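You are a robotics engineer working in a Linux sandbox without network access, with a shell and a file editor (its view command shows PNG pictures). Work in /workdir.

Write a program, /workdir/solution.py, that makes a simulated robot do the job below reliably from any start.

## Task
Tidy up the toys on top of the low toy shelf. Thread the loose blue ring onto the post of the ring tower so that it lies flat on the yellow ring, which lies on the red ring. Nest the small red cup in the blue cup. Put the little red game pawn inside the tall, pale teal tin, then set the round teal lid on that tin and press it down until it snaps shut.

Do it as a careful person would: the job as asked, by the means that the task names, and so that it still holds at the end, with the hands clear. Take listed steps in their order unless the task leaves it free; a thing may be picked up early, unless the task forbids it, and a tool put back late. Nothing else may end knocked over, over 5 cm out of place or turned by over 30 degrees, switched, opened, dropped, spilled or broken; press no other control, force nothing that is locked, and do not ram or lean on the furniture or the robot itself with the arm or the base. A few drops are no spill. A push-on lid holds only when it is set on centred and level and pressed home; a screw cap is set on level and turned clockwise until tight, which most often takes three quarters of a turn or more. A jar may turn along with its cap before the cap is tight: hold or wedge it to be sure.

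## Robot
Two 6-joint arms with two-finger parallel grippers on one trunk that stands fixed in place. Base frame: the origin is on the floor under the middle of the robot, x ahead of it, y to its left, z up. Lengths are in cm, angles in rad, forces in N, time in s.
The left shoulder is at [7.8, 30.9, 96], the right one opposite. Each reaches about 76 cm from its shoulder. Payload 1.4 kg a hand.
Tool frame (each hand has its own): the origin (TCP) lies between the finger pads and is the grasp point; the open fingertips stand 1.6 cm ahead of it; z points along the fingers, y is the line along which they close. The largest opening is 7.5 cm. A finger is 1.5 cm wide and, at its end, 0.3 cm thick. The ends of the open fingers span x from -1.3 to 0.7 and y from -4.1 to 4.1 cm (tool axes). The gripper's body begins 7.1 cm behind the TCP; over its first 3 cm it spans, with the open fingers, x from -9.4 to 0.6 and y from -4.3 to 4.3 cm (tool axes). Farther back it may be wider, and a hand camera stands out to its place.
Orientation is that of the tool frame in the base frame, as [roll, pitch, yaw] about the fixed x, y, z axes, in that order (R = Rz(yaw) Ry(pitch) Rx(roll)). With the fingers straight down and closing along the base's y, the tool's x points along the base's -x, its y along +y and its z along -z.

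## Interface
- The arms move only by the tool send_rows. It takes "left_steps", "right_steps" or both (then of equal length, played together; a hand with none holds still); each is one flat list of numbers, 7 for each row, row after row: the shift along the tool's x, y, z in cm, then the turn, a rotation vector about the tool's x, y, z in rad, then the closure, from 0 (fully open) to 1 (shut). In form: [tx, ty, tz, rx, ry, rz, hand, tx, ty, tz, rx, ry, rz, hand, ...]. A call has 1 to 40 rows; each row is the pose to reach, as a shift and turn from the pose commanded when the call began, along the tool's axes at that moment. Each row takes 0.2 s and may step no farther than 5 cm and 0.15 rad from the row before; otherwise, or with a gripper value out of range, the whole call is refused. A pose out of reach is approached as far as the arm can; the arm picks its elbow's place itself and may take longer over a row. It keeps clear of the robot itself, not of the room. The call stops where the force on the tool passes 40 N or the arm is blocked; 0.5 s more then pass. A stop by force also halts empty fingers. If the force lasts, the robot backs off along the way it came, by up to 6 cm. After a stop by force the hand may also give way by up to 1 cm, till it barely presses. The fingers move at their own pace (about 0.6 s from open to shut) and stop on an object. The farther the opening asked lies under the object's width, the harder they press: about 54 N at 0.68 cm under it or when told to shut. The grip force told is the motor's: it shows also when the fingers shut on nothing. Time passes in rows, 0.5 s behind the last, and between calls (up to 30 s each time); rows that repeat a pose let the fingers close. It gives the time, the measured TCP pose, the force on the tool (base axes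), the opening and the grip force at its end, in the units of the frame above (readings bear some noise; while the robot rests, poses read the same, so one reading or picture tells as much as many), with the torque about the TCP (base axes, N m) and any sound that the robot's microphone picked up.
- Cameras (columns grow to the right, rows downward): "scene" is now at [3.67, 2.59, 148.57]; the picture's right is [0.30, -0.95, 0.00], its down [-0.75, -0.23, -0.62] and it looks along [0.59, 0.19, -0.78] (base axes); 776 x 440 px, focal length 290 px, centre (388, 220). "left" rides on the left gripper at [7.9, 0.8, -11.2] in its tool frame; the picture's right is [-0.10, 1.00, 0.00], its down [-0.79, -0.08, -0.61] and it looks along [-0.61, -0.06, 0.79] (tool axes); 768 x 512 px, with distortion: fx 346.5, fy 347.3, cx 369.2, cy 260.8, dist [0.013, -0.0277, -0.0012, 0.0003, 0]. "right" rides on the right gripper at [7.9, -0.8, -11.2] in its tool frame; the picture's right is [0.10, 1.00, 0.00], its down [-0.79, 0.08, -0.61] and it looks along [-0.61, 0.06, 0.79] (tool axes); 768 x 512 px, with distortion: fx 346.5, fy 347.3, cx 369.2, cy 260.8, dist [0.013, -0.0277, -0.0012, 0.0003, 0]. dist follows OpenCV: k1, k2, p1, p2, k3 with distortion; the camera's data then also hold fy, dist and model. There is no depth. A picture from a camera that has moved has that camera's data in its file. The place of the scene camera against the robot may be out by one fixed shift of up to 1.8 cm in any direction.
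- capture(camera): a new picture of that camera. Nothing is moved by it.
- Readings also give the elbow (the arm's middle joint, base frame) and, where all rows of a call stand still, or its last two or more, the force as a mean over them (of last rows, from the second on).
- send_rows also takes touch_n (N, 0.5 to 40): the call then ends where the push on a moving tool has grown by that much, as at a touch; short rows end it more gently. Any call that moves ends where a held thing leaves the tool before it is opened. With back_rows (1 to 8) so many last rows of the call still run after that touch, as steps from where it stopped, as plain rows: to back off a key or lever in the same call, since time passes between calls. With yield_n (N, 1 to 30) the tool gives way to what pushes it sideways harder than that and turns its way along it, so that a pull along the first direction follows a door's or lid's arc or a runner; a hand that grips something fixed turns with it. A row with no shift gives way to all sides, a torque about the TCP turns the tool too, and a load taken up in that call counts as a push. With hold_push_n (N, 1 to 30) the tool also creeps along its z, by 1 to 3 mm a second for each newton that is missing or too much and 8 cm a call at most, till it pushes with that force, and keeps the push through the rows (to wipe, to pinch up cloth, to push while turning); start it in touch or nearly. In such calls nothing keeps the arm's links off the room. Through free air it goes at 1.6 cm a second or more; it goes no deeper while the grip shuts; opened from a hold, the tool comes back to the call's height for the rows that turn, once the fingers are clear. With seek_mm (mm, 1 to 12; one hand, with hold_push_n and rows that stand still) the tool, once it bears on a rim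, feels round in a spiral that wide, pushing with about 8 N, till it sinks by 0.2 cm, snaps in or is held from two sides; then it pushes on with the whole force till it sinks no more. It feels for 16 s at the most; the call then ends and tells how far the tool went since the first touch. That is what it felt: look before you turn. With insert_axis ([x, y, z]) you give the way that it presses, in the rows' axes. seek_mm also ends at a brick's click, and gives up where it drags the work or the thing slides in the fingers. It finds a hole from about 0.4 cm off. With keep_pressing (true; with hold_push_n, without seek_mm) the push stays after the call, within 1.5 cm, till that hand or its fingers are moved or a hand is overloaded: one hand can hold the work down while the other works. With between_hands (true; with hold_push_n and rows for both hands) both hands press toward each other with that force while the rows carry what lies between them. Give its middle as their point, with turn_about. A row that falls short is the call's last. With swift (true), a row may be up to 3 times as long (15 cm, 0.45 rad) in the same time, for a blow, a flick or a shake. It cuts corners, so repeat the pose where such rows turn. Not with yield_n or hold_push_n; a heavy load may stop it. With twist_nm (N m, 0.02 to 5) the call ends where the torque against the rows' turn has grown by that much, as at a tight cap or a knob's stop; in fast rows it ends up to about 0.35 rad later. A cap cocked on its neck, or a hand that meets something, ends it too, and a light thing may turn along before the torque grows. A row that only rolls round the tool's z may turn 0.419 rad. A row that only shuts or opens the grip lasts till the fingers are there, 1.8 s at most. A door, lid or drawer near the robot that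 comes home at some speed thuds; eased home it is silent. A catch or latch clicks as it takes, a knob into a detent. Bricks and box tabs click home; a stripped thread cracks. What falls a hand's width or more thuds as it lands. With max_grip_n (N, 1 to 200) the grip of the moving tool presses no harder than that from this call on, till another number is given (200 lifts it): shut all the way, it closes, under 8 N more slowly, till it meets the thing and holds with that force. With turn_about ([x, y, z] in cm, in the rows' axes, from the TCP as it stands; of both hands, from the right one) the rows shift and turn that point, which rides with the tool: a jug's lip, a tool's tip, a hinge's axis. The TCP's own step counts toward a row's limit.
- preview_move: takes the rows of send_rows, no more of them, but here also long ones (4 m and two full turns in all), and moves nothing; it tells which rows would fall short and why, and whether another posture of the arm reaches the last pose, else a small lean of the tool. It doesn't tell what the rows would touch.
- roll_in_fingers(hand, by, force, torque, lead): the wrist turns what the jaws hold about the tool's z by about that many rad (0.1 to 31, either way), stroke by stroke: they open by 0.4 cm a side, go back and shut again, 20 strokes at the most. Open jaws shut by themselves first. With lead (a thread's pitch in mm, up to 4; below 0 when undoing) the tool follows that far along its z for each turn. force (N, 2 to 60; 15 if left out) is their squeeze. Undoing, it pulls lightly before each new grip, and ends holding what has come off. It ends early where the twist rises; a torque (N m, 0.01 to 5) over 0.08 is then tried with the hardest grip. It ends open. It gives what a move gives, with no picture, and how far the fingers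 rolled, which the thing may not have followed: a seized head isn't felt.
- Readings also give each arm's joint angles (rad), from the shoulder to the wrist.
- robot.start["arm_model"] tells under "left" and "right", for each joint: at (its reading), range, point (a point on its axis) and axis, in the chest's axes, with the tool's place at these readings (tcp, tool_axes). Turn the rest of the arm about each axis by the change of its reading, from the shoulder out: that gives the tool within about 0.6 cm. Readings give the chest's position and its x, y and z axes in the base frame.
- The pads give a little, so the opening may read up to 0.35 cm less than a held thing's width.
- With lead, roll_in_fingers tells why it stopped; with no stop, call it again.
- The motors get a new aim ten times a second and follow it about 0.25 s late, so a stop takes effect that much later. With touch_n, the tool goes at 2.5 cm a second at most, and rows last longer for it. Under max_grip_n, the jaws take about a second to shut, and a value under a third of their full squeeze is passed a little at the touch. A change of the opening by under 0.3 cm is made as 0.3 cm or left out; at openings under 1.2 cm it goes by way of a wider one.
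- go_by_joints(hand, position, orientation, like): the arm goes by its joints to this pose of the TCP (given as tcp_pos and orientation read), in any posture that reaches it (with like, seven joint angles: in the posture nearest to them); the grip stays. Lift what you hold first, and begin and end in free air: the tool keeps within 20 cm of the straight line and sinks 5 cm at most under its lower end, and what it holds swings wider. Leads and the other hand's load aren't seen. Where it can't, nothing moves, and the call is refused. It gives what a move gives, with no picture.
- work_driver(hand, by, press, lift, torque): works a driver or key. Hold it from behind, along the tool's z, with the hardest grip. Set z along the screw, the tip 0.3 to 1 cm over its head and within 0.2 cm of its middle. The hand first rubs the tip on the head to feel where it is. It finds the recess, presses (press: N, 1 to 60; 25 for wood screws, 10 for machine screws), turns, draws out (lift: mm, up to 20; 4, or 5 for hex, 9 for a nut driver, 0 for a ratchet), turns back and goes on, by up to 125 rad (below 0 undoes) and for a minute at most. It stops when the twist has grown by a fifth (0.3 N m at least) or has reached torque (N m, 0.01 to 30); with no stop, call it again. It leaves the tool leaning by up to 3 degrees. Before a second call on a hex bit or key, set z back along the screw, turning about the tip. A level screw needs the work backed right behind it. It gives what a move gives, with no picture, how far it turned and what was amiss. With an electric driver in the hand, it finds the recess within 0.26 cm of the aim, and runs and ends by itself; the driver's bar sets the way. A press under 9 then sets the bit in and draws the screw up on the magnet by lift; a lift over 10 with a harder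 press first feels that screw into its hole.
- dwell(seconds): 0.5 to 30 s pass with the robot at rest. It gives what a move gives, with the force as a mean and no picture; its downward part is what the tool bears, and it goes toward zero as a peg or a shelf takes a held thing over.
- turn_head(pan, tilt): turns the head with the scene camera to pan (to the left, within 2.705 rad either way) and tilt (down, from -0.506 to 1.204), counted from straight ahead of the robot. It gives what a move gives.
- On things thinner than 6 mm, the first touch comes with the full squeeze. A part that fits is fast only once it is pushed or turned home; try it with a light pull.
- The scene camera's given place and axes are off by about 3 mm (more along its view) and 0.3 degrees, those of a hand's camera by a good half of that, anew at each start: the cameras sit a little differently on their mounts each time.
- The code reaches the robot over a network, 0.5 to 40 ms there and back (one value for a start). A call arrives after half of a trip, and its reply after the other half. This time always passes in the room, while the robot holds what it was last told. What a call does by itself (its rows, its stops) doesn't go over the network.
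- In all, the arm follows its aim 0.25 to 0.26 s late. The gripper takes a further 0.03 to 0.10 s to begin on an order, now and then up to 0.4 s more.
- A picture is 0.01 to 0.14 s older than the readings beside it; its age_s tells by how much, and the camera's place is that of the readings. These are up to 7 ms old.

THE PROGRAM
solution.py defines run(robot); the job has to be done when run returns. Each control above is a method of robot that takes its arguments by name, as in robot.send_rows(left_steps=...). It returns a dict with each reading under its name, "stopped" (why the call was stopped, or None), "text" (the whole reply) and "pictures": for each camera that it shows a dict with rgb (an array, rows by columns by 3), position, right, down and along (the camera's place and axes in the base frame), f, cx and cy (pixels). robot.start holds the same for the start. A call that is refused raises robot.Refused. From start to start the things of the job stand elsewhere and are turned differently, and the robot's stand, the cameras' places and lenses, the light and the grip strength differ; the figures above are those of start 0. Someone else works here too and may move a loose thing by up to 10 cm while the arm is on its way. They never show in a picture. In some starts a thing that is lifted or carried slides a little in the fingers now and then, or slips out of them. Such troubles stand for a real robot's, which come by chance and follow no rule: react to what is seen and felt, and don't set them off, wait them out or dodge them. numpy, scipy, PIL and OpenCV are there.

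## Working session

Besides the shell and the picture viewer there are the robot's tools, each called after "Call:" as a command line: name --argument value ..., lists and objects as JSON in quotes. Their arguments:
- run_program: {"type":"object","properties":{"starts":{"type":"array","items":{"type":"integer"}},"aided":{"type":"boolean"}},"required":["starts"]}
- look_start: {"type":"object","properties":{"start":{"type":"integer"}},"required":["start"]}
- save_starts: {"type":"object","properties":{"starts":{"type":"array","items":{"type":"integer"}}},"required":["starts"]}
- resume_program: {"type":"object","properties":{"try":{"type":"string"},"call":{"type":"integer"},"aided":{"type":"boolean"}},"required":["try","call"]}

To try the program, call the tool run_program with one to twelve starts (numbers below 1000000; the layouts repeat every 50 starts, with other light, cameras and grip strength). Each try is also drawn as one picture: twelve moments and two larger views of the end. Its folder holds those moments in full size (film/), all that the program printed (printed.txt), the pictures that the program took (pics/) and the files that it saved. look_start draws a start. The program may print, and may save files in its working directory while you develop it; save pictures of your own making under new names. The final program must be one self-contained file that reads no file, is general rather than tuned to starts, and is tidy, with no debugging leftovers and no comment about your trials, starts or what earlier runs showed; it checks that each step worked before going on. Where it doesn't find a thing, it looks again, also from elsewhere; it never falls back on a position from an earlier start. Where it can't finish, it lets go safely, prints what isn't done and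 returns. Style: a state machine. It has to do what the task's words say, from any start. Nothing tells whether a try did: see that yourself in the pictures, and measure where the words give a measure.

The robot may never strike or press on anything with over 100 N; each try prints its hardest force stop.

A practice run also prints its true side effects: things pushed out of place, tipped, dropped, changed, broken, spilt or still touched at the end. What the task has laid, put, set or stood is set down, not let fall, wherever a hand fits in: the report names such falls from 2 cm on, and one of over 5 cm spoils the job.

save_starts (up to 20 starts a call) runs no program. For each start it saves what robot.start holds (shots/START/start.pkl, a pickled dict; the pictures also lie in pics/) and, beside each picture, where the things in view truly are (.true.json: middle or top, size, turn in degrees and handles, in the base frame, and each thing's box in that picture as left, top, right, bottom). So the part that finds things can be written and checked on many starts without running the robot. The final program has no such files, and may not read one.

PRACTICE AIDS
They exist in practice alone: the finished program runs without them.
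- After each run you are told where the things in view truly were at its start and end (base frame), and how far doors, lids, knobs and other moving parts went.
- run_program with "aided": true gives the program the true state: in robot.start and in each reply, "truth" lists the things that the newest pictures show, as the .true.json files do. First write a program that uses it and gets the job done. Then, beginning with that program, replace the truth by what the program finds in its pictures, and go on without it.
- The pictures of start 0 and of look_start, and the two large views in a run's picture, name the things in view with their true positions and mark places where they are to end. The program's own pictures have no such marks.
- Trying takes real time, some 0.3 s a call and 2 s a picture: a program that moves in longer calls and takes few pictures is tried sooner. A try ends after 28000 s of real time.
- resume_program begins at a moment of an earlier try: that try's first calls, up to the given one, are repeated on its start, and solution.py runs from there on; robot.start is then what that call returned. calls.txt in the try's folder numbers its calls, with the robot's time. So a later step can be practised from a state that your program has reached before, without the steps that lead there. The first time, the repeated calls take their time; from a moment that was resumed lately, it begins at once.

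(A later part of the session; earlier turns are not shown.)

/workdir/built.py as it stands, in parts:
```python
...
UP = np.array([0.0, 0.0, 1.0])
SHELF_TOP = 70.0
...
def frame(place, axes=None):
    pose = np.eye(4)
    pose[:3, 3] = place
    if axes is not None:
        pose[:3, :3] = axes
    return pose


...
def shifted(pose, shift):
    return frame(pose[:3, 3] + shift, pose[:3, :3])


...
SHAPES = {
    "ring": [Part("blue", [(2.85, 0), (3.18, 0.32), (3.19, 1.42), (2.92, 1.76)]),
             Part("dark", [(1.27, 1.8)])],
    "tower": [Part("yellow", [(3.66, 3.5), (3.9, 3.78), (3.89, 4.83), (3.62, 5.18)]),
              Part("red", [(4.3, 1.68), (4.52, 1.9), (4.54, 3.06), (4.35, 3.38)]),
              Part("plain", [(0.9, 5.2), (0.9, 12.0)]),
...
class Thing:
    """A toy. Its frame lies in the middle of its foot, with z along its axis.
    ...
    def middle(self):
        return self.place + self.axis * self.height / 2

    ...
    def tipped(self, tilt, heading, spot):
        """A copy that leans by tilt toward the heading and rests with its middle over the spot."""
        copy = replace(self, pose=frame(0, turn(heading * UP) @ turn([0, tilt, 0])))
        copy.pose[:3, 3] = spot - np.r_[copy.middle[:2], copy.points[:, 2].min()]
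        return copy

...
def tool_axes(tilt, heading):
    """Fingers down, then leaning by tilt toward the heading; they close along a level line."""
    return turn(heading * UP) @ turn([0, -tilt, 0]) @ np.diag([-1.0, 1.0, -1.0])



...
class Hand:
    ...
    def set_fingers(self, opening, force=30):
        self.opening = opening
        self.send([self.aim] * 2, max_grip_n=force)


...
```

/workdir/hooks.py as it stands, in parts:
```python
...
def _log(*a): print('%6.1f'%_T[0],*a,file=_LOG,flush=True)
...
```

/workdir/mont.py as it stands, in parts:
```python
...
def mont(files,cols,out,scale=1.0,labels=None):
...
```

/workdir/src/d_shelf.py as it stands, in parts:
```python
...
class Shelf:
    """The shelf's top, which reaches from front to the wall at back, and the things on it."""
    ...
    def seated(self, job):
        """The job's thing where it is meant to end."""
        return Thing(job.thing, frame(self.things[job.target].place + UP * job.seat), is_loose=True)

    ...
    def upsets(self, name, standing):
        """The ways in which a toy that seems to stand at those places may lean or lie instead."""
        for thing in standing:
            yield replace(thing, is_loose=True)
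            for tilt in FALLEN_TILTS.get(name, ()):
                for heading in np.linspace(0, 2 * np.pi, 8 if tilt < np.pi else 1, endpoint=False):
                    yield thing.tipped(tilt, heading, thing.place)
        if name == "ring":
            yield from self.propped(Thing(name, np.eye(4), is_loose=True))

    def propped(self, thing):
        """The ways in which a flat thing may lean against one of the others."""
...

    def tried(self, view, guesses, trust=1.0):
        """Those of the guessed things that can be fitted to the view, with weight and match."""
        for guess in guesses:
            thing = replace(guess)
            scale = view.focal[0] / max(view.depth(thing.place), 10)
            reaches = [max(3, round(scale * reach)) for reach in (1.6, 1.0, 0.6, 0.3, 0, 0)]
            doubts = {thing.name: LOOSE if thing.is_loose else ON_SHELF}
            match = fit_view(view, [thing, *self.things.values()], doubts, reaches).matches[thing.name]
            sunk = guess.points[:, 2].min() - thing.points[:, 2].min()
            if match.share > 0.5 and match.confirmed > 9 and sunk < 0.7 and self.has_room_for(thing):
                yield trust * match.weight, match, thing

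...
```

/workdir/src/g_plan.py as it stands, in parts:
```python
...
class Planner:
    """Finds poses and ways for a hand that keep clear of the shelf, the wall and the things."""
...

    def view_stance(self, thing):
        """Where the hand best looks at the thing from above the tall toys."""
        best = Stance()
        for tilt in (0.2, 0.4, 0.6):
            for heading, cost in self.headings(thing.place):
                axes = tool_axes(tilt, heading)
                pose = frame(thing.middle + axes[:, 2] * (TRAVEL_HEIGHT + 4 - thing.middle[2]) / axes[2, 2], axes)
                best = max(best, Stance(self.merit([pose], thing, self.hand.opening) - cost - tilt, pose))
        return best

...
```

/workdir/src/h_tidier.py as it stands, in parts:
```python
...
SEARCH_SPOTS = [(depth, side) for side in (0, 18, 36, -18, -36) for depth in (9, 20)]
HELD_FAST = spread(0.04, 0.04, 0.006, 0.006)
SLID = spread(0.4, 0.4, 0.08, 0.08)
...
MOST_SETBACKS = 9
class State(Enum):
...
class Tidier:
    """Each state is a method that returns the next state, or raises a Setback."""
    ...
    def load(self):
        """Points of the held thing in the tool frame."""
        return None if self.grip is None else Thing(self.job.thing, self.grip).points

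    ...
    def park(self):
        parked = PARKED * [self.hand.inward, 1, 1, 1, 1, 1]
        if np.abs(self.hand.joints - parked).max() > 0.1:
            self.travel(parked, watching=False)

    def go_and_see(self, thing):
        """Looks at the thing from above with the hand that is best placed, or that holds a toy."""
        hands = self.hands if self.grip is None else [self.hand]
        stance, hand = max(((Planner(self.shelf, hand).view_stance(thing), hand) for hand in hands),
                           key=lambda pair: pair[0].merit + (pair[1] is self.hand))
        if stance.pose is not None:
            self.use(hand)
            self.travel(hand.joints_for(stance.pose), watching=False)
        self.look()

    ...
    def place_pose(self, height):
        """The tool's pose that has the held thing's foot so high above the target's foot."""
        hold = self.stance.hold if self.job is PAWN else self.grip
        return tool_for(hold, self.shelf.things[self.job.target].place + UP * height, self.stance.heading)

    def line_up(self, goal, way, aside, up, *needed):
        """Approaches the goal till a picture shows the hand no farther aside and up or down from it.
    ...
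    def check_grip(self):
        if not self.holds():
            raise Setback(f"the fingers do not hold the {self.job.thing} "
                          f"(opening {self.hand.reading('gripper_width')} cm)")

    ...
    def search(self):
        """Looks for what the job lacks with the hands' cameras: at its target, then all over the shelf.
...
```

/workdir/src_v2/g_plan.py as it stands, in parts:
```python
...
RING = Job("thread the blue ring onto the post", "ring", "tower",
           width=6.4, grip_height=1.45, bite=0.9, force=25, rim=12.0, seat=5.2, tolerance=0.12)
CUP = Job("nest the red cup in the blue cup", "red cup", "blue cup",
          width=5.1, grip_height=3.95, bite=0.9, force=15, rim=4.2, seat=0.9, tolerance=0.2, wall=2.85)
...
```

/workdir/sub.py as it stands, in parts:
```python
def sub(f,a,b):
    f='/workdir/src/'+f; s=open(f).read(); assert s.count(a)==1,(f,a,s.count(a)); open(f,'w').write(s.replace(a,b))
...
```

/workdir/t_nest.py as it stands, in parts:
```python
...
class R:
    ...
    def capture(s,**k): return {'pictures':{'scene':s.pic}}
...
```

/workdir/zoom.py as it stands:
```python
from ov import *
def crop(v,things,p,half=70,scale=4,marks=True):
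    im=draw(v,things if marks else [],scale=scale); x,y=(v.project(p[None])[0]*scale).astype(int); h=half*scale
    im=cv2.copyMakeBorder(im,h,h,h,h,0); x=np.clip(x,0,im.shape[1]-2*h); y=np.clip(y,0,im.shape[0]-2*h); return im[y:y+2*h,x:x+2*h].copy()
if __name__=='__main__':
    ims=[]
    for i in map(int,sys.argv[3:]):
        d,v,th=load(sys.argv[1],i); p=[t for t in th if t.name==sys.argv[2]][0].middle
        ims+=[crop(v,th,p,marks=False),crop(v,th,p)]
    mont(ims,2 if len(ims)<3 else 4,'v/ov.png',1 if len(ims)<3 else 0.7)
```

View /workdir/v/ov.png

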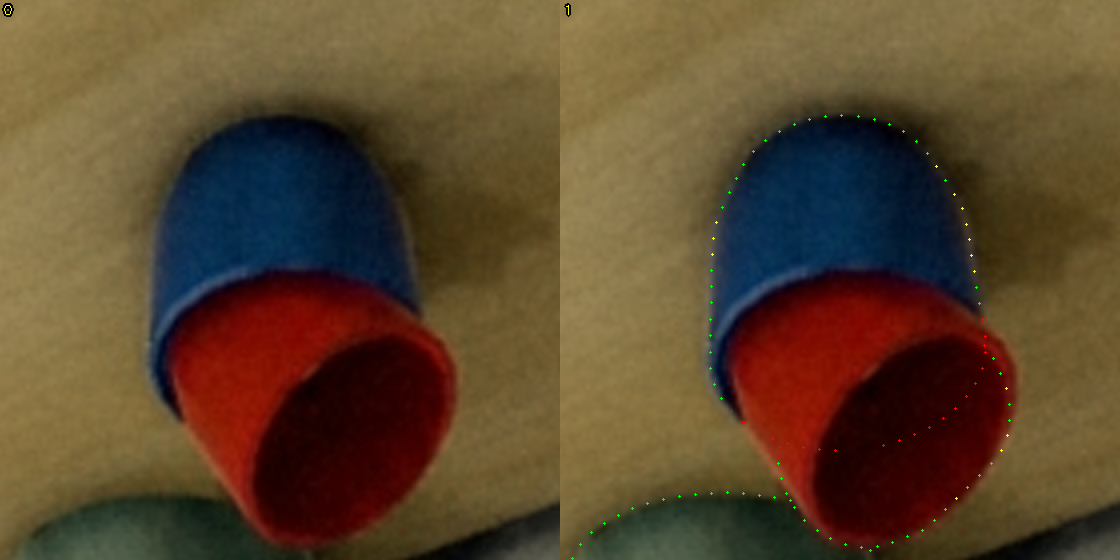

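```bash
cd /workdir && python - <<'EOF'
from sub import *
sub('d_shelf.py','''        if name == "ring":
            yield from self.propped(Thing(name, np.eye(4), is_loose=True))
''','''        if name == RING.thing:
            yield from self.propped(Thing(name, np.eye(4), is_loose=True))
        if name == CUP.thing and CUP.target in self.things:
            yield from self.perched(CUP)
''')
sub('d_shelf.py','''    def tried(self''','''    def perched(self, job):
        """The ways in which the job's thing may be stuck askew in its target's mouth."""
        for tilt in (0.5, 1.0, 1.5):
            for heading in np.linspace(0, 2 * np.pi, 8, endpoint=False):
                thing = self.seated(job).tipped(tilt, heading, self.things[job.target].place)
                thing.pose[2, 3] += SHELF_TOP + job.rim + 0.3 + 0.8 * tilt - thing.middle[2]
                yield thing

    def tried(self''')
sub('g_plan.py','''    def view_stance(self, thing):
        """Where the hand best looks at the thing from above the tall toys."""''','''    def view_stance(self, thing, slant):
        """Where the hand best looks at the thing from above the tall toys, turned by about slant."""''')
sub('g_plan.py','''                axes = tool_axes(tilt, heading)
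                pose = frame(thing.middle''','''                axes = tool_axes(tilt, heading + slant)
                pose = frame(thing.middle''')
sub('h_tidier.py','''        """Looks at the thing from above with the hand that is best placed, or that holds a toy."""
        hands = self.hands if self.grip is None else [self.hand]
        stance, hand = max(((Planner(self.shelf, hand).view_stance(thing), hand) for hand in hands),''','''        """Looks at the thing from above with the hand that is best placed, or that holds a toy.

        After each setback it looks from another side.
        """
        hands = self.hands if self.grip is None else [self.hand]
        slant = VIEW_SLANTS[int(self.setbacks[self.job]) % len(VIEW_SLANTS)]
        stance, hand = max(((Planner(self.shelf, hand).view_stance(thing, slant), hand) for hand in hands),''')
sub('h_tidier.py','HELD_FAST =','VIEW_SLANTS = (0, 0, 0.7, -0.7)\nHELD_FAST =')
EOF
cat > t_perch.py <<'EOF'
from ov import *
from zoom import crop
import time
ims=[]
for r,i in (('034_start73',23),('034_start73',24)):
    d,v,th=load(r,i); sh=Shelf.__new__(Shelf); sh.back=d['back']; sh.front=sh.back-31; sh.things={t.name:t for t in th}; sh.shapes=dict(SHAPES)
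    t0=time.time(); sh.search(v,['red cup'],0.8); x=sh.things.get('red cup')
    print(r,i,'%.1fs'%(time.time()-t0),x and (x.middle-sh.things['blue cup'].place,np.degrees(x.tilt).round(),x.axis),'true',d['truth']['red cup']-d['truth']['blue cup'])
    ims.append(crop(v,list(sh.things.values()),x.middle))
mont(ims,2,'v/ov.png',0.8)
EOF
python t_perch.py
cat > perch.py <<'EOF'

# ---- development: cup only; lets it fall beside the middle of the blue cup a few times
import random
_RD={'n':3}
_lower=Tidier.lower
def _lower2(s):
    if _RD['n']>0:
        _RD['n']-=1; h=s.hand; j=s.job; a=random.uniform(0,6.3); r=random.uniform(0.6,1.3); z=random.uniform(0.5,3)
        s.line_up(lambda: shifted(s.place_pose(j.rim+z),[r*np.cos(a),r*np.sin(a),0]),UP,0.4,0.7,j.thing,j.target); h.set_fingers(6.3); s.robot.dwell(seconds=2)
        _TRUTH.pop(j.thing,None); s.robot.capture(camera='scene'); s.robot.capture(camera=h.side); _log('   ! DROPPED r %.1f z %.1f'%(r,z),_TRUTH.get(j.thing,0)-_TRUTH[j.target]); s.setbacks[j]=0; h.opening=0; s.check_grip()
    return _lower(s)
Tidier.lower=_lower2
_choose=Tidier.choose
def _choose2(s):
    s.setbacks[RING]=MOST_SETBACKS
    if CUP in s.done or s.setbacks[CUP]>7: s.park(); return State.DONE
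    return _choose(s)
Tidier.choose=_choose2
EOF
./mk.sh hooks.py perch.py
```

```text
034_start73 23 0.8s (array([-0.28,  0.36,  5.1 ]), np.float64(29.0), array([0.02, 0.48, 0.88])) true [ 0.   0.3  1.4 30. ]
034_start73 24 0.8s (array([-0.29,  0.36,  5.08]), np.float64(28.0), array([0.01, 0.48, 0.88])) true [ 0.   0.3  1.4 30. ]
1844 solution.py
```

Call:
run_program --starts '[23,1,4,10,14,20,30,35]' --aided true

```text
start 23: the program ran to its end; ended at 93 s after 53 calls; force stops 0; side effects: none; picture: runs/035_start23/film.png
truly, at the start (base frame, cm): tower ring middle [48.9, 15.4, 70.9], turned 32.0 degrees; tower ring middle [63.5, 22.0, 74.3], turned 180.0 degrees; stacking cup middle [68.5, 4.8, 72.0], turned 166.0 degrees; stacking cup top [58.3, 3.2, 70.5], turned 55.0 degrees; game pawn middle [44.6, -12.5, 72.1], turned 46.0 degrees; tea caddy middle [69.5, -8.0, 76.4], turned 180.0 degrees; leafy plant middle [55.3, 54.8, 85.2], turned 180.0 degrees
truly, at the end (base frame, cm): tower ring middle [48.9, 15.4, 70.9], turned 32.0 degrees; tower ring middle [63.5, 22.0, 74.3], turned 180.0 degrees; stacking cup middle [58.2, 3.0, 73.3], turned 144.0 degrees; stacking cup top [58.2, 3.0, 70.5], turned 55.0 degrees; game pawn middle [44.6, -12.5, 72.1], turned 46.0 degrees; tea caddy middle [69.5, -8.0, 76.4], turned 180.0 degrees
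LOWER: the fingers do not hold the red cup (opening 6.36 cm)
NOT done: thread the blue ring onto the post
Done: nest the red cup in the blue cup
NOT done: put the pawn in the tin
NOT done: press the lid onto the tin

start 1: the program ran to its end; ended at 322 s after 176 calls; force stops 0; side effects: none; picture: runs/035_start1/film.png
truly, at the start (base frame, cm): tower ring middle [41.6, 8.7, 70.9], turned 64.0 degrees; tower ring middle [56.7, 17.0, 74.3], turned 180.0 degrees; stacking cup middle [62.2, 1.4, 72.0], turned 92.0 degrees; stacking cup top [41.7, -5.9, 70.5], turned -99.0 degrees; game pawn middle [45.1, -13.4, 72.1], turned 121.0 degrees; tea caddy middle [63.7, -9.6, 76.4], turned -76.0 degrees; stacking cup middle [41.7, -5.9, 72.1], turned -99.0 degrees; leafy plant middle [50.3, 49.8, 85.2], turned 180.0 degrees; tea caddy lid middle [59.7, -27.0, 71.7], turned 180.0 degrees
truly, at the end (base frame, cm): tower ring middle [41.6, 8.7, 70.9], turned 64.0 degrees; tower ring middle [56.7, 17.0, 74.3], turned 180.0 degrees; stacking cup middle [41.1, -5.8, 75.0], turned 31.0 degrees; stacking cup top [41.1, -5.6, 70.5], turned -98.0 degrees; game pawn middle [45.1, -13.4, 72.1], turned 121.0 degrees; tea caddy middle [63.7, -9.6, 76.4], turned -76.0 degrees; leafy plant middle [50.3, 49.8, 85.2], turned 180.0 degrees
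LOWER: the fingers do not hold the red cup (opening 6.29 cm)
LOWER: the fingers do not hold the red cup (opening 6.29 cm)
SEARCH: not to be found: blue cup
SEARCH: not to be found: blue cup
NOT done: thread the blue ring onto the post
NOT done: nest the red cup in the blue cup
NOT done: put the pawn in the tin
NOT done: press the lid onto the tin

start 4: the program ran to its end; ended at 94 s after 51 calls; force stops 0; side effects: none; picture: runs/035_start4/film.png
truly, at the start (base frame, cm): tower ring middle [41.2, 20.3, 70.9], turned -114.0 degrees; tower ring middle [53.0, 19.0, 74.3], turned -180.0 degrees; stacking cup middle [47.3, 3.2, 72.0], turned 9.0 degrees; stacking cup top [57.1, 1.7, 70.5], turned -96.0 degrees; game pawn middle [41.9, -6.8, 72.1], turned -91.0 degrees; tea caddy middle [59.2, -9.1, 76.4], turned -84.0 degrees; tower ring middle [53.0, 19.0, 72.5], turned -180.0 degrees; ring tower middle [53.0, 19.0, 76.0], turned -180.0 degrees; stacking cup middle [57.1, 1.7, 72.1], turned -96.0 degrees
truly, at the end (base frame, cm): tower ring middle [41.2, 20.3, 70.9], turned -114.0 degrees; tower ring middle [53.0, 19.0, 74.3], turned -180.0 degrees; stacking cup middle [57.0, 1.7, 73.3], turned -5.0 degrees; stacking cup top [57.1, 1.8, 70.5], turned -96.0 degrees; game pawn middle [41.9, -6.8, 72.1], turned -91.0 degrees; tea caddy middle [59.2, -9.1, 76.4], turned -84.0 degrees; leafy plant middle [50.3, 54.8, 85.2], turned 180.0 degrees
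LOWER: the fingers do not hold the red cup (opening 6.28 cm)
NOT done: thread the blue ring onto the post
Done: nest the red cup in the blue cup
NOT done: put the pawn in the tin
NOT done: press the lid onto the tin

start 10: the program ran to its end; ended at 97 s after 52 calls; force stops 0; side effects: none; picture: runs/035_start10/film.png
truly, at the start (base frame, cm): tower ring middle [47.1, 3.4, 70.9], turned 168.0 degrees; tower ring middle [62.8, 22.0, 74.3], turned 180.0 degrees; stacking cup middle [69.9, 1.8, 72.0], turned 65.0 degrees; stacking cup top [59.8, 5.7, 70.5], turned 91.0 degrees; game pawn middle [49.8, -4.5, 72.1], turned -30.0 degrees; tea caddy middle [68.8, -8.0, 76.4], turned 180.0 degrees; stacking cup middle [59.8, 5.7, 72.1], turned 91.0 degrees; tower ring middle [62.8, 22.0, 72.5], turned 180.0 degrees; ring tower middle [62.8, 22.0, 76.0], turned 180.0 degrees
truly, at the end (base frame, cm): tower ring middle [47.1, 3.4, 70.9], turned 168.0 degrees; tower ring middle [62.8, 22.0, 74.3], turned 180.0 degrees; stacking cup middle [59.9, 5.7, 73.2], turned 98.0 degrees; stacking cup top [59.8, 5.7, 70.5], turned 91.0 degrees; game pawn middle [49.8, -4.5, 72.1], turned -30.0 degrees; tea caddy middle [68.8, -8.0, 76.4], turned 180.0 degrees
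LOWER: the fingers do not hold the red cup (opening 6.26 cm)
NOT done: thread the blue ring onto the post
Done: nest the red cup in the blue cup
NOT done: put the pawn in the tin
NOT done: press the lid onto the tin

start 14: the program ran to its end; ended at 262 s after 164 calls; force stops 0; side effects: none; picture: runs/035_start14/film.png
truly, at the start (base frame, cm): tower ring middle [47.9, -4.1, 70.9], turned -62.0 degrees; tower ring middle [63.1, 17.0, 74.3], turned 180.0 degrees; stacking cup middle [70.4, -0.9, 72.0], turned 4.0 degrees; stacking cup top [53.1, -17.4, 70.5], turned -58.0 degrees; game pawn middle [54.8, -27.4, 72.1], turned -48.0 degrees; tea caddy middle [68.6, -14.3, 76.4], turned -12.0 degrees; stacking cup middle [53.1, -17.4, 72.1], turned -58.0 degrees
truly, at the end (base frame, cm): tower ring middle [47.9, -4.1, 70.9], turned -62.0 degrees; tower ring middle [63.1, 17.0, 74.3], turned 180.0 degrees; stacking cup middle [52.5, -17.9, 73.3], turned -55.0 degrees; stacking cup top [52.5, -17.8, 70.5], turned -57.0 degrees; game pawn middle [54.8, -27.4, 72.1], turned -48.0 degrees; tea caddy middle [68.6, -14.3, 76.4], turned -12.0 degrees
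LOWER: the fingers do not hold the red cup (opening 6.35 cm)
LOWER: the fingers do not hold the red cup (opening 6.32 cm)
LOWER: the fingers do not hold the red cup (opening 6.32 cm)
NOT done: thread the blue ring onto the post
Done: nest the red cup in the blue cup
NOT done: put the pawn in the tin
NOT done: press the lid onto the tin

start 20: the program ran to its end; ended at 274 s after 150 calls; force stops 0; side effects: none; picture: runs/035_start20/film.png
truly, at the start (base frame, cm): tower ring middle [42.9, 8.7, 70.9], turned 167.0 degrees; tower ring middle [48.0, 19.9, 74.3], turned 180.0 degrees; stacking cup middle [58.5, 5.8, 72.0], turned 111.0 degrees; stacking cup top [39.2, -2.3, 70.5], turned 74.0 degrees; game pawn middle [39.9, -18.3, 72.1], turned 163.0 degrees; tea caddy middle [56.9, -11.0, 76.4], turned -15.0 degrees; leafy plant middle [45.3, 54.8, 85.2], turned 180.0 degrees; stacking cup middle [39.2, -2.3, 72.1], turned 74.0 degrees; tea caddy lid middle [51.0, -24.1, 71.7], turned 180.0 degrees; tower ring middle [48.0, 19.9, 72.5], turned 180.0 degrees; ring tower middle [48.0, 19.9, 76.0], turned 180.0 degrees
truly, at the end (base frame, cm): tower ring middle [42.9, 8.7, 70.9], turned 167.0 degrees; tower ring middle [48.0, 19.9, 74.3], turned 180.0 degrees; stacking cup middle [39.1, -2.1, 75.0], turned 68.0 degrees; stacking cup top [39.2, -2.3, 70.5], turned 74.0 degrees; game pawn middle [39.9, -18.3, 72.1], turned 163.0 degrees; tea caddy middle [56.9, -11.0, 76.4], turned -15.0 degrees; leafy plant middle [45.3, 54.8, 85.2], turned 180.0 degrees
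LOWER: the fingers do not hold the red cup (opening 6.26 cm)
SEARCH: not to be found: blue cup
SEARCH: not to be found: blue cup
SEARCH: not to be found: blue cup
NOT done: thread the blue ring onto the post
NOT done: nest the red cup in the blue cup
NOT done: put the pawn in the tin
NOT done: press the lid onto the tin

start 30: the program ran to its end; ended at 390 s after 199 calls; force stops 0; side effects: stacking cup n1 tipped; picture: runs/035_start30/film.png
truly, at the start (base frame, cm): tower ring middle [36.6, 12.9, 70.9], turned -100.0 degrees; tower ring middle [46.2, 27.0, 74.3], turned -180.0 degrees; stacking cup middle [54.7, 7.8, 72.0], turned -31.0 degrees; stacking cup top [36.1, 1.1, 70.5], turned 24.0 degrees; game pawn middle [39.8, -14.6, 72.1], turned -155.0 degrees; tea caddy middle [53.3, -4.0, 76.4], turned 113.0 degrees; stacking cup middle [36.1, 1.1, 72.1], turned 24.0 degrees; tower ring middle [46.2, 27.0, 72.5], turned -180.0 degrees; ring tower middle [46.2, 27.0, 76.0], turned -180.0 degrees; tea caddy lid middle [49.2, -17.0, 71.7], turned -180.0 degrees
truly, at the end (base frame, cm): tower ring middle [36.6, 12.9, 70.9], turned -100.0 degrees; tower ring middle [46.2, 27.0, 74.3], turned -180.0 degrees; stacking cup middle [36.1, 0.9, 75.1], turned -37.0 degrees; game pawn middle [39.8, -14.6, 72.1], turned -155.0 degrees; tea caddy middle [53.3, -4.0, 76.4], turned 113.0 degrees; leafy plant middle [45.3, 59.8, 85.2], turned 180.0 degrees; tower ring middle [46.2, 27.0, 72.5], turned -180.0 degrees; ring tower middle [46.2, 27.0, 76.0], turned -180.0 degrees
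LOWER: the fingers do not hold the red cup (opening 6.29 cm)
SEARCH: not to be found: blue cup
REACH: the red cup does not show where it should be
REACH: the red cup does not show where it should be
REACH: the blue cup does not show where it should be
NOT done: thread the blue ring onto the post
NOT done: nest the red cup in the blue cup
NOT done: put the pawn in the tin
NOT done: press the lid onto the tin

start 35: the program ran to its end; ended at 334 s after 190 calls; force stops 0; side effects: none; picture: runs/035_start35/film.png
truly, at the start (base frame, cm): tower ring middle [50.6, -4.3, 70.9], turned 50.0 degrees; tower ring middle [58.0, 14.6, 74.3], turned 180.0 degrees; stacking cup middle [68.6, 2.5, 72.0], turned 78.0 degrees; stacking cup top [57.6, -14.3, 70.5], turned 61.0 degrees; game pawn middle [49.7, -31.2, 72.1], turned -104.0 degrees; tea caddy middle [68.2, -8.8, 76.4], turned 88.0 degrees; stacking cup middle [57.6, -14.3, 72.1], turned 61.0 degrees; tower ring middle [58.0, 14.6, 72.5], turned 180.0 degrees; ring tower middle [58.0, 14.6, 76.0], turned 180.0 degrees
truly, at the end (base frame, cm): tower ring middle [50.6, -4.3, 70.9], turned 50.0 degrees; tower ring middle [58.0, 14.6, 74.3], turned 180.0 degrees; stacking cup middle [57.2, -14.5, 73.2], turned 9.0 degrees; stacking cup top [57.1, -14.5, 70.5], turned 59.0 degrees; game pawn middle [49.7, -31.2, 72.1], turned -104.0 degrees; tea caddy middle [68.2, -8.8, 76.4], turned 88.0 degrees
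LOWER: the fingers do not hold the red cup (opening 6.35 cm)
LOWER: the fingers do not hold the red cup (opening 6.3 cm)
LOWER: the fingers do not hold the red cup (opening 6.25 cm)
NOT done: thread the blue ring onto the post
Done: nest the red cup in the blue cup
NOT done: put the pawn in the tin
NOT done: press the lid onto the tin
```

```bash
cd /workdir && for s in 1 20 30; do echo == $s; grep -v "swing\|slide miss\|fingers (" runs/035_start$s/log.txt | awk -v k=$([ $s = 1 ] && echo 2 || echo 1) '/DROPPED/{n++} n>=k' | head -16 | sed 's/plant\[[^]]*\]//' | cut -c1-200; done; grep -h DROPPED runs/035_*/log.txt
```

```text
== 1
 130.7    ! DROPPED r 0.6 z 2.4 [ 0.  -0.2  1.3 35. ]
 134.4 RECOVER -> State.SURVEY
 143.7   head  tower[57.6, 16.3] tin[64.6, -10.2] ring[42.5, 8.0] pawn[46.1, -14.0] lid[60.6, -27.5] red cup[43.2, -6.8]
 145.2   head  tower[57.6, 16.3] tin[64.6, -10.2] ring[42.5, 8.0] pawn[46.1, -14.0] lid[60.6, -27.5] red cup[43.2, -6.8]
 146.9   head  tower[57.6, 16.3] tin[64.6, -10.2] ring[42.5, 8.0] pawn[46.1, -14.0] lid[60.6, -27.5] red cup[43.2, -6.8]
 146.9 SURVEY -> State.CHOOSE
 146.9 CHOOSE -> State.SEARCH
 152.8   look 23 left d [-0.17  0.01  0.05] [-0.  0.  0.] tower:187/203 tin:90/111 ring:27/28 pawn:24/28 lid:14/15 red cup:28/48
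 155.4   look 24 left d [-0.05 -0.03  0.01] [-0.   0.1 -0.1] tower:108/119 tin:81/118 pawn:26/30 lid:51/54 red cup:31/51
 158.9   look 25 left d [ 0.07 -0.06  0.23] [-0.  -0.1  0.1] tower:117/130 tin:27/35 ring:91/93 pawn:23/24 lid:49/53 red cup:31/49
 161.4   look 26 left d [-0.03 -0.   -0.02] [ 0.  0. -0.] tower:164/181 tin:127/160 lid:37/42
 166.3   look 27 left d [ 0.01 -0.02  0.04] [-0.1 -0.1 -0. ] tower:159/175
 172.3   look 28 left d [0. 0. 0.] [0. 0. 0.] 
 179.0   look 29 left d [ 0.04  0.09 -0.34] [0.1 0.  0.1] tin:110/167 pawn:35/42 lid:51/56 red cup:26/34
 181.8   look 30 left d [-0.06 -0.05  0.15] [-0.1 -0.1 -0.1] tin:112/163 lid:60/65
 195.5   look 31 right d [0.12 0.32 0.26] [ 0.1 -0.1  0.1] tin:122/149 pawn:40/43 lid:54/58 red cup:10/11
== 20
  70.2    ! DROPPED r 1.0 z 2.6 [-0.1  0.2  1.3 35. ]
  73.9 RECOVER -> State.SURVEY
  83.1   head  tin[58.4, -11.0] ring[44.3, 8.9] tower[49.3, 20.0] pawn[41.2, -18.1] lid[52.3, -24.1] red cup[41.6, -1.5]
  84.7   head  tin[58.4, -11.0] ring[44.3, 8.9] tower[49.3, 20.0] pawn[41.2, -18.1] lid[52.3, -24.1] red cup[41.6, -1.5]
  86.3   head  tin[58.4, -11.0] ring[44.3, 8.9] tower[49.3, 20.0] pawn[41.2, -18.1] lid[52.3, -24.1] red cup[41.6, -1.5]
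  86.3 SURVEY -> State.CHOOSE
  86.3 CHOOSE -> State.SEARCH
  93.2   look 11 left d [ 0.21 -0.12  0.15] [0.  0.  0.2] tin:56/69 ring:40/42 lid:46/49 red cup:41/56
  96.6   look 12 left d [-0.08 -0.05  0.08] [-0.2  0.2 -0.1] tin:88/111 pawn:38/40 lid:60/63 red cup:29/36
  99.5   look 13 left d [-0.04 -0.09  0.16] [-0.  -0.1  0.1] tin:39/43 ring:72/74 tower:126/142 pawn:36/38 lid:55/59 red cup:34/50
 102.5   look 14 left d [ 0.14 -0.    0.05] [-0.1  0.4 -0. ] tin:101/122 ring:32/33 tower:140/168 red cup:1/13
 107.5   look 15 left d [-0.08 -0.1   0.05] [-0.2 -0.2 -0.1] tower:184/199
 112.3   look 16 left d [-0.06  0.04 -0.02] [-0.1 -0.  -0. ] tower:100/107
 118.3   look 17 left d [-0.08  0.24 -0.57] [ 0.2 -0.   0.1] tin:147/170 pawn:37/40 lid:59/62 red cup:0/25
 121.1   look 18 left d [-0.04 -0.06  0.13] [-0.1  0.  -0. ] tin:141/161 pawn:31/33 lid:71/74
 131.9   look 19 right d [0.18 0.02 0.03] [ 0.2  0.  -0.1] tin:155/173 pawn:37/39 lid:67/70 red cup:0/31
== 30
  75.2    ! DROPPED r 0.8 z 2.0 [ 0.1 -0.1  1.5 38. ]
  78.8 RECOVER -> State.SURVEY
  87.7   head  tower[46.8, 28.1] tin[54.1, -3.2] ring[37.2, 13.9] lid[50.0, -16.1] pawn[40.5, -13.7] red cup[38.0, 1.4]
  89.3   head  tower[46.8, 28.1] tin[54.1, -3.2] ring[37.2, 13.9] lid[50.0, -16.1] pawn[40.5, -13.7] red cup[38.0, 1.4]
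  90.9   head  tower[46.8, 28.1] tin[54.1, -3.2] ring[37.2, 13.9] lid[50.0, -16.1] pawn[40.5, -13.7] red cup[38.0, 1.4]
  90.9 SURVEY -> State.CHOOSE
  90.9 CHOOSE -> State.SEARCH
  97.5   look 13 left d [ 0.43  0.16 -0.15] [-0.   0.  -0.4] tin:91/118 lid:49/52 pawn:24/26 red cup:21/64
 100.5   look 14 left d [-0.08 -0.13  0.05] [ 0.   0.2 -0.1] tin:139/161 lid:66/75 pawn:38/40
 103.3   look 15 left d [-0.   -0.01  0.12] [-0.   0.1  0.2] tower:168/187 tin:34/37 ring:95/97 lid:59/63 pawn:34/36 red cup:32/57
 106.1   look 16 left d [0.06 0.   0.06] [-0.1  0.   0. ] tower:59/69 tin:154/177 lid:38/42 red cup:14/18
 109.1   look 17 left d [-0.01  0.01  0.02] [-0.1  0.1  0. ] tower:116/134 tin:70/90 ring:93/96
 115.7   look 18 left d [ 0.06 -0.02  0.16] [ 0.1  0.1 -0. ] tower:111/133
 125.5   look 19 left d [-0.11  0.12 -0.47] [ 0.4 -0.2  0.1] tin:150/173 lid:71/77 pawn:38/42
 127.7   look 20 left d [-0.01 -0.13  0.06] [ 0.1 -0.1  0. ] tin:143/152 lid:70/76
 138.4   look 21 right d [ 0.35  0.06 -0.24] [ 0.7  0.1 -0. ] tin:86/98 lid:82/85 pawn:40/42
  71.9    ! DROPPED r 0.6 z 1.5 [-0.2  0.1  1.9 37. ]
 130.7    ! DROPPED r 0.6 z 2.4 [ 0.  -0.2  1.3 35. ]
  70.5    ! DROPPED r 0.8 z 1.8 [0.1 0.  1.  2. ]
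  94.9    ! DROPPED r 0.8 z 0.8 [-0.3 -0.3  3.  15. ]
 160.3    ! DROPPED r 1.3 z 2.8 [ 0.2  0.1  1.4 31. ]
 205.6    ! DROPPED r 0.8 z 1.3 [-0.3 -0.1  1.7 29. ]
  70.2    ! DROPPED r 1.0 z 2.6 [-0.1  0.2  1.3 35. ]
  64.5    ! DROPPED r 1.0 z 0.9 [-0.1 -0.5  3.5 11. ]
  75.2    ! DROPPED r 0.8 z 2.0 [ 0.1 -0.1  1.5 38. ]
  77.0    ! DROPPED r 1.2 z 2.5 [ 0.1  0.2  1.9 35. ]
 145.6    ! DROPPED r 1.2 z 0.8 [ 0.3 -0.1  1.4 31. ]
 230.7    ! DROPPED r 1.1 z 1.7 [ 0.  -0.3  1.9 31. ]
  67.7    ! DROPPED r 1.1 z 0.7 [-0.1 -0.1  1.   4. ]
```

```bash
cd /workdir; ls; wc -l src/*.py; cat mk.sh; cat sub.py
```

```text
__pycache__
an10.py
an11.py
an12.py
an13.py
an3.py
an4.py
an5.py
an6.py
an7.py
an7.txt
an8.py
an9.py
built.py
cal1.py
cal2.py
cal3.py
cal4.py
cal5.py
calls.py
carve.py
dev.py
drop.py
e1.py
e10.py
e11.py
e11h.py
e12.py
e2.py
e3.py
e4.py
e5.py
e6.py
e7.py
e8.py
e9.py
err007.pkl
exp_ctl.py
fallin.py
hooks.py
kin.py
lib0.py
lowtilt.py
mk.sh
mont.py
ov.py
perch.py
pics
ringdrop.py
runs
shots
slides.py
solution.py
src
src_v1
src_v2
src_v3
src_v4
src_v5
start0
sub.py
summ.py
t9.py
t_draw.py
t_find.py
t_held.py
t_held2.py
t_lid.py
t_mount.py
t_nest.py
t_perch.py
t_plan.py
t_prop.py
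t_zoom.py
tab.py
tmp.pkl
v
vox.pkl
zoom.py
   78 src/a_base.py
  107 src/b_shapes.py
   58 src/b_tasks.py
  253 src/c_vision.py
  173 src/d_shelf.py
  114 src/e_hand_shape.py
  208 src/f_hand.py
  241 src/g_plan.py
  505 src/h_tidier.py
 1737 total
#!/bin/bash
cd /workdir; cat src/*.py > built.py; cat built.py "$@" > solution.py; python -m py_compile solution.py && wc -l solution.py
def sub(f,a,b):
    f='/workdir/src/'+f; s=open(f).read(); assert s.count(a)==1,(f,a,s.count(a)); open(f,'w').write(s.replace(a,b))
def between(f,a,b,new):
    f='/workdir/src/'+f; s=open(f).read(); assert s.count(a)==1,(f,a,s.count(a)); i=s.index(a); j=s.index(b,i); open(f,'w').write(s[:i]+new+s[j:])
```

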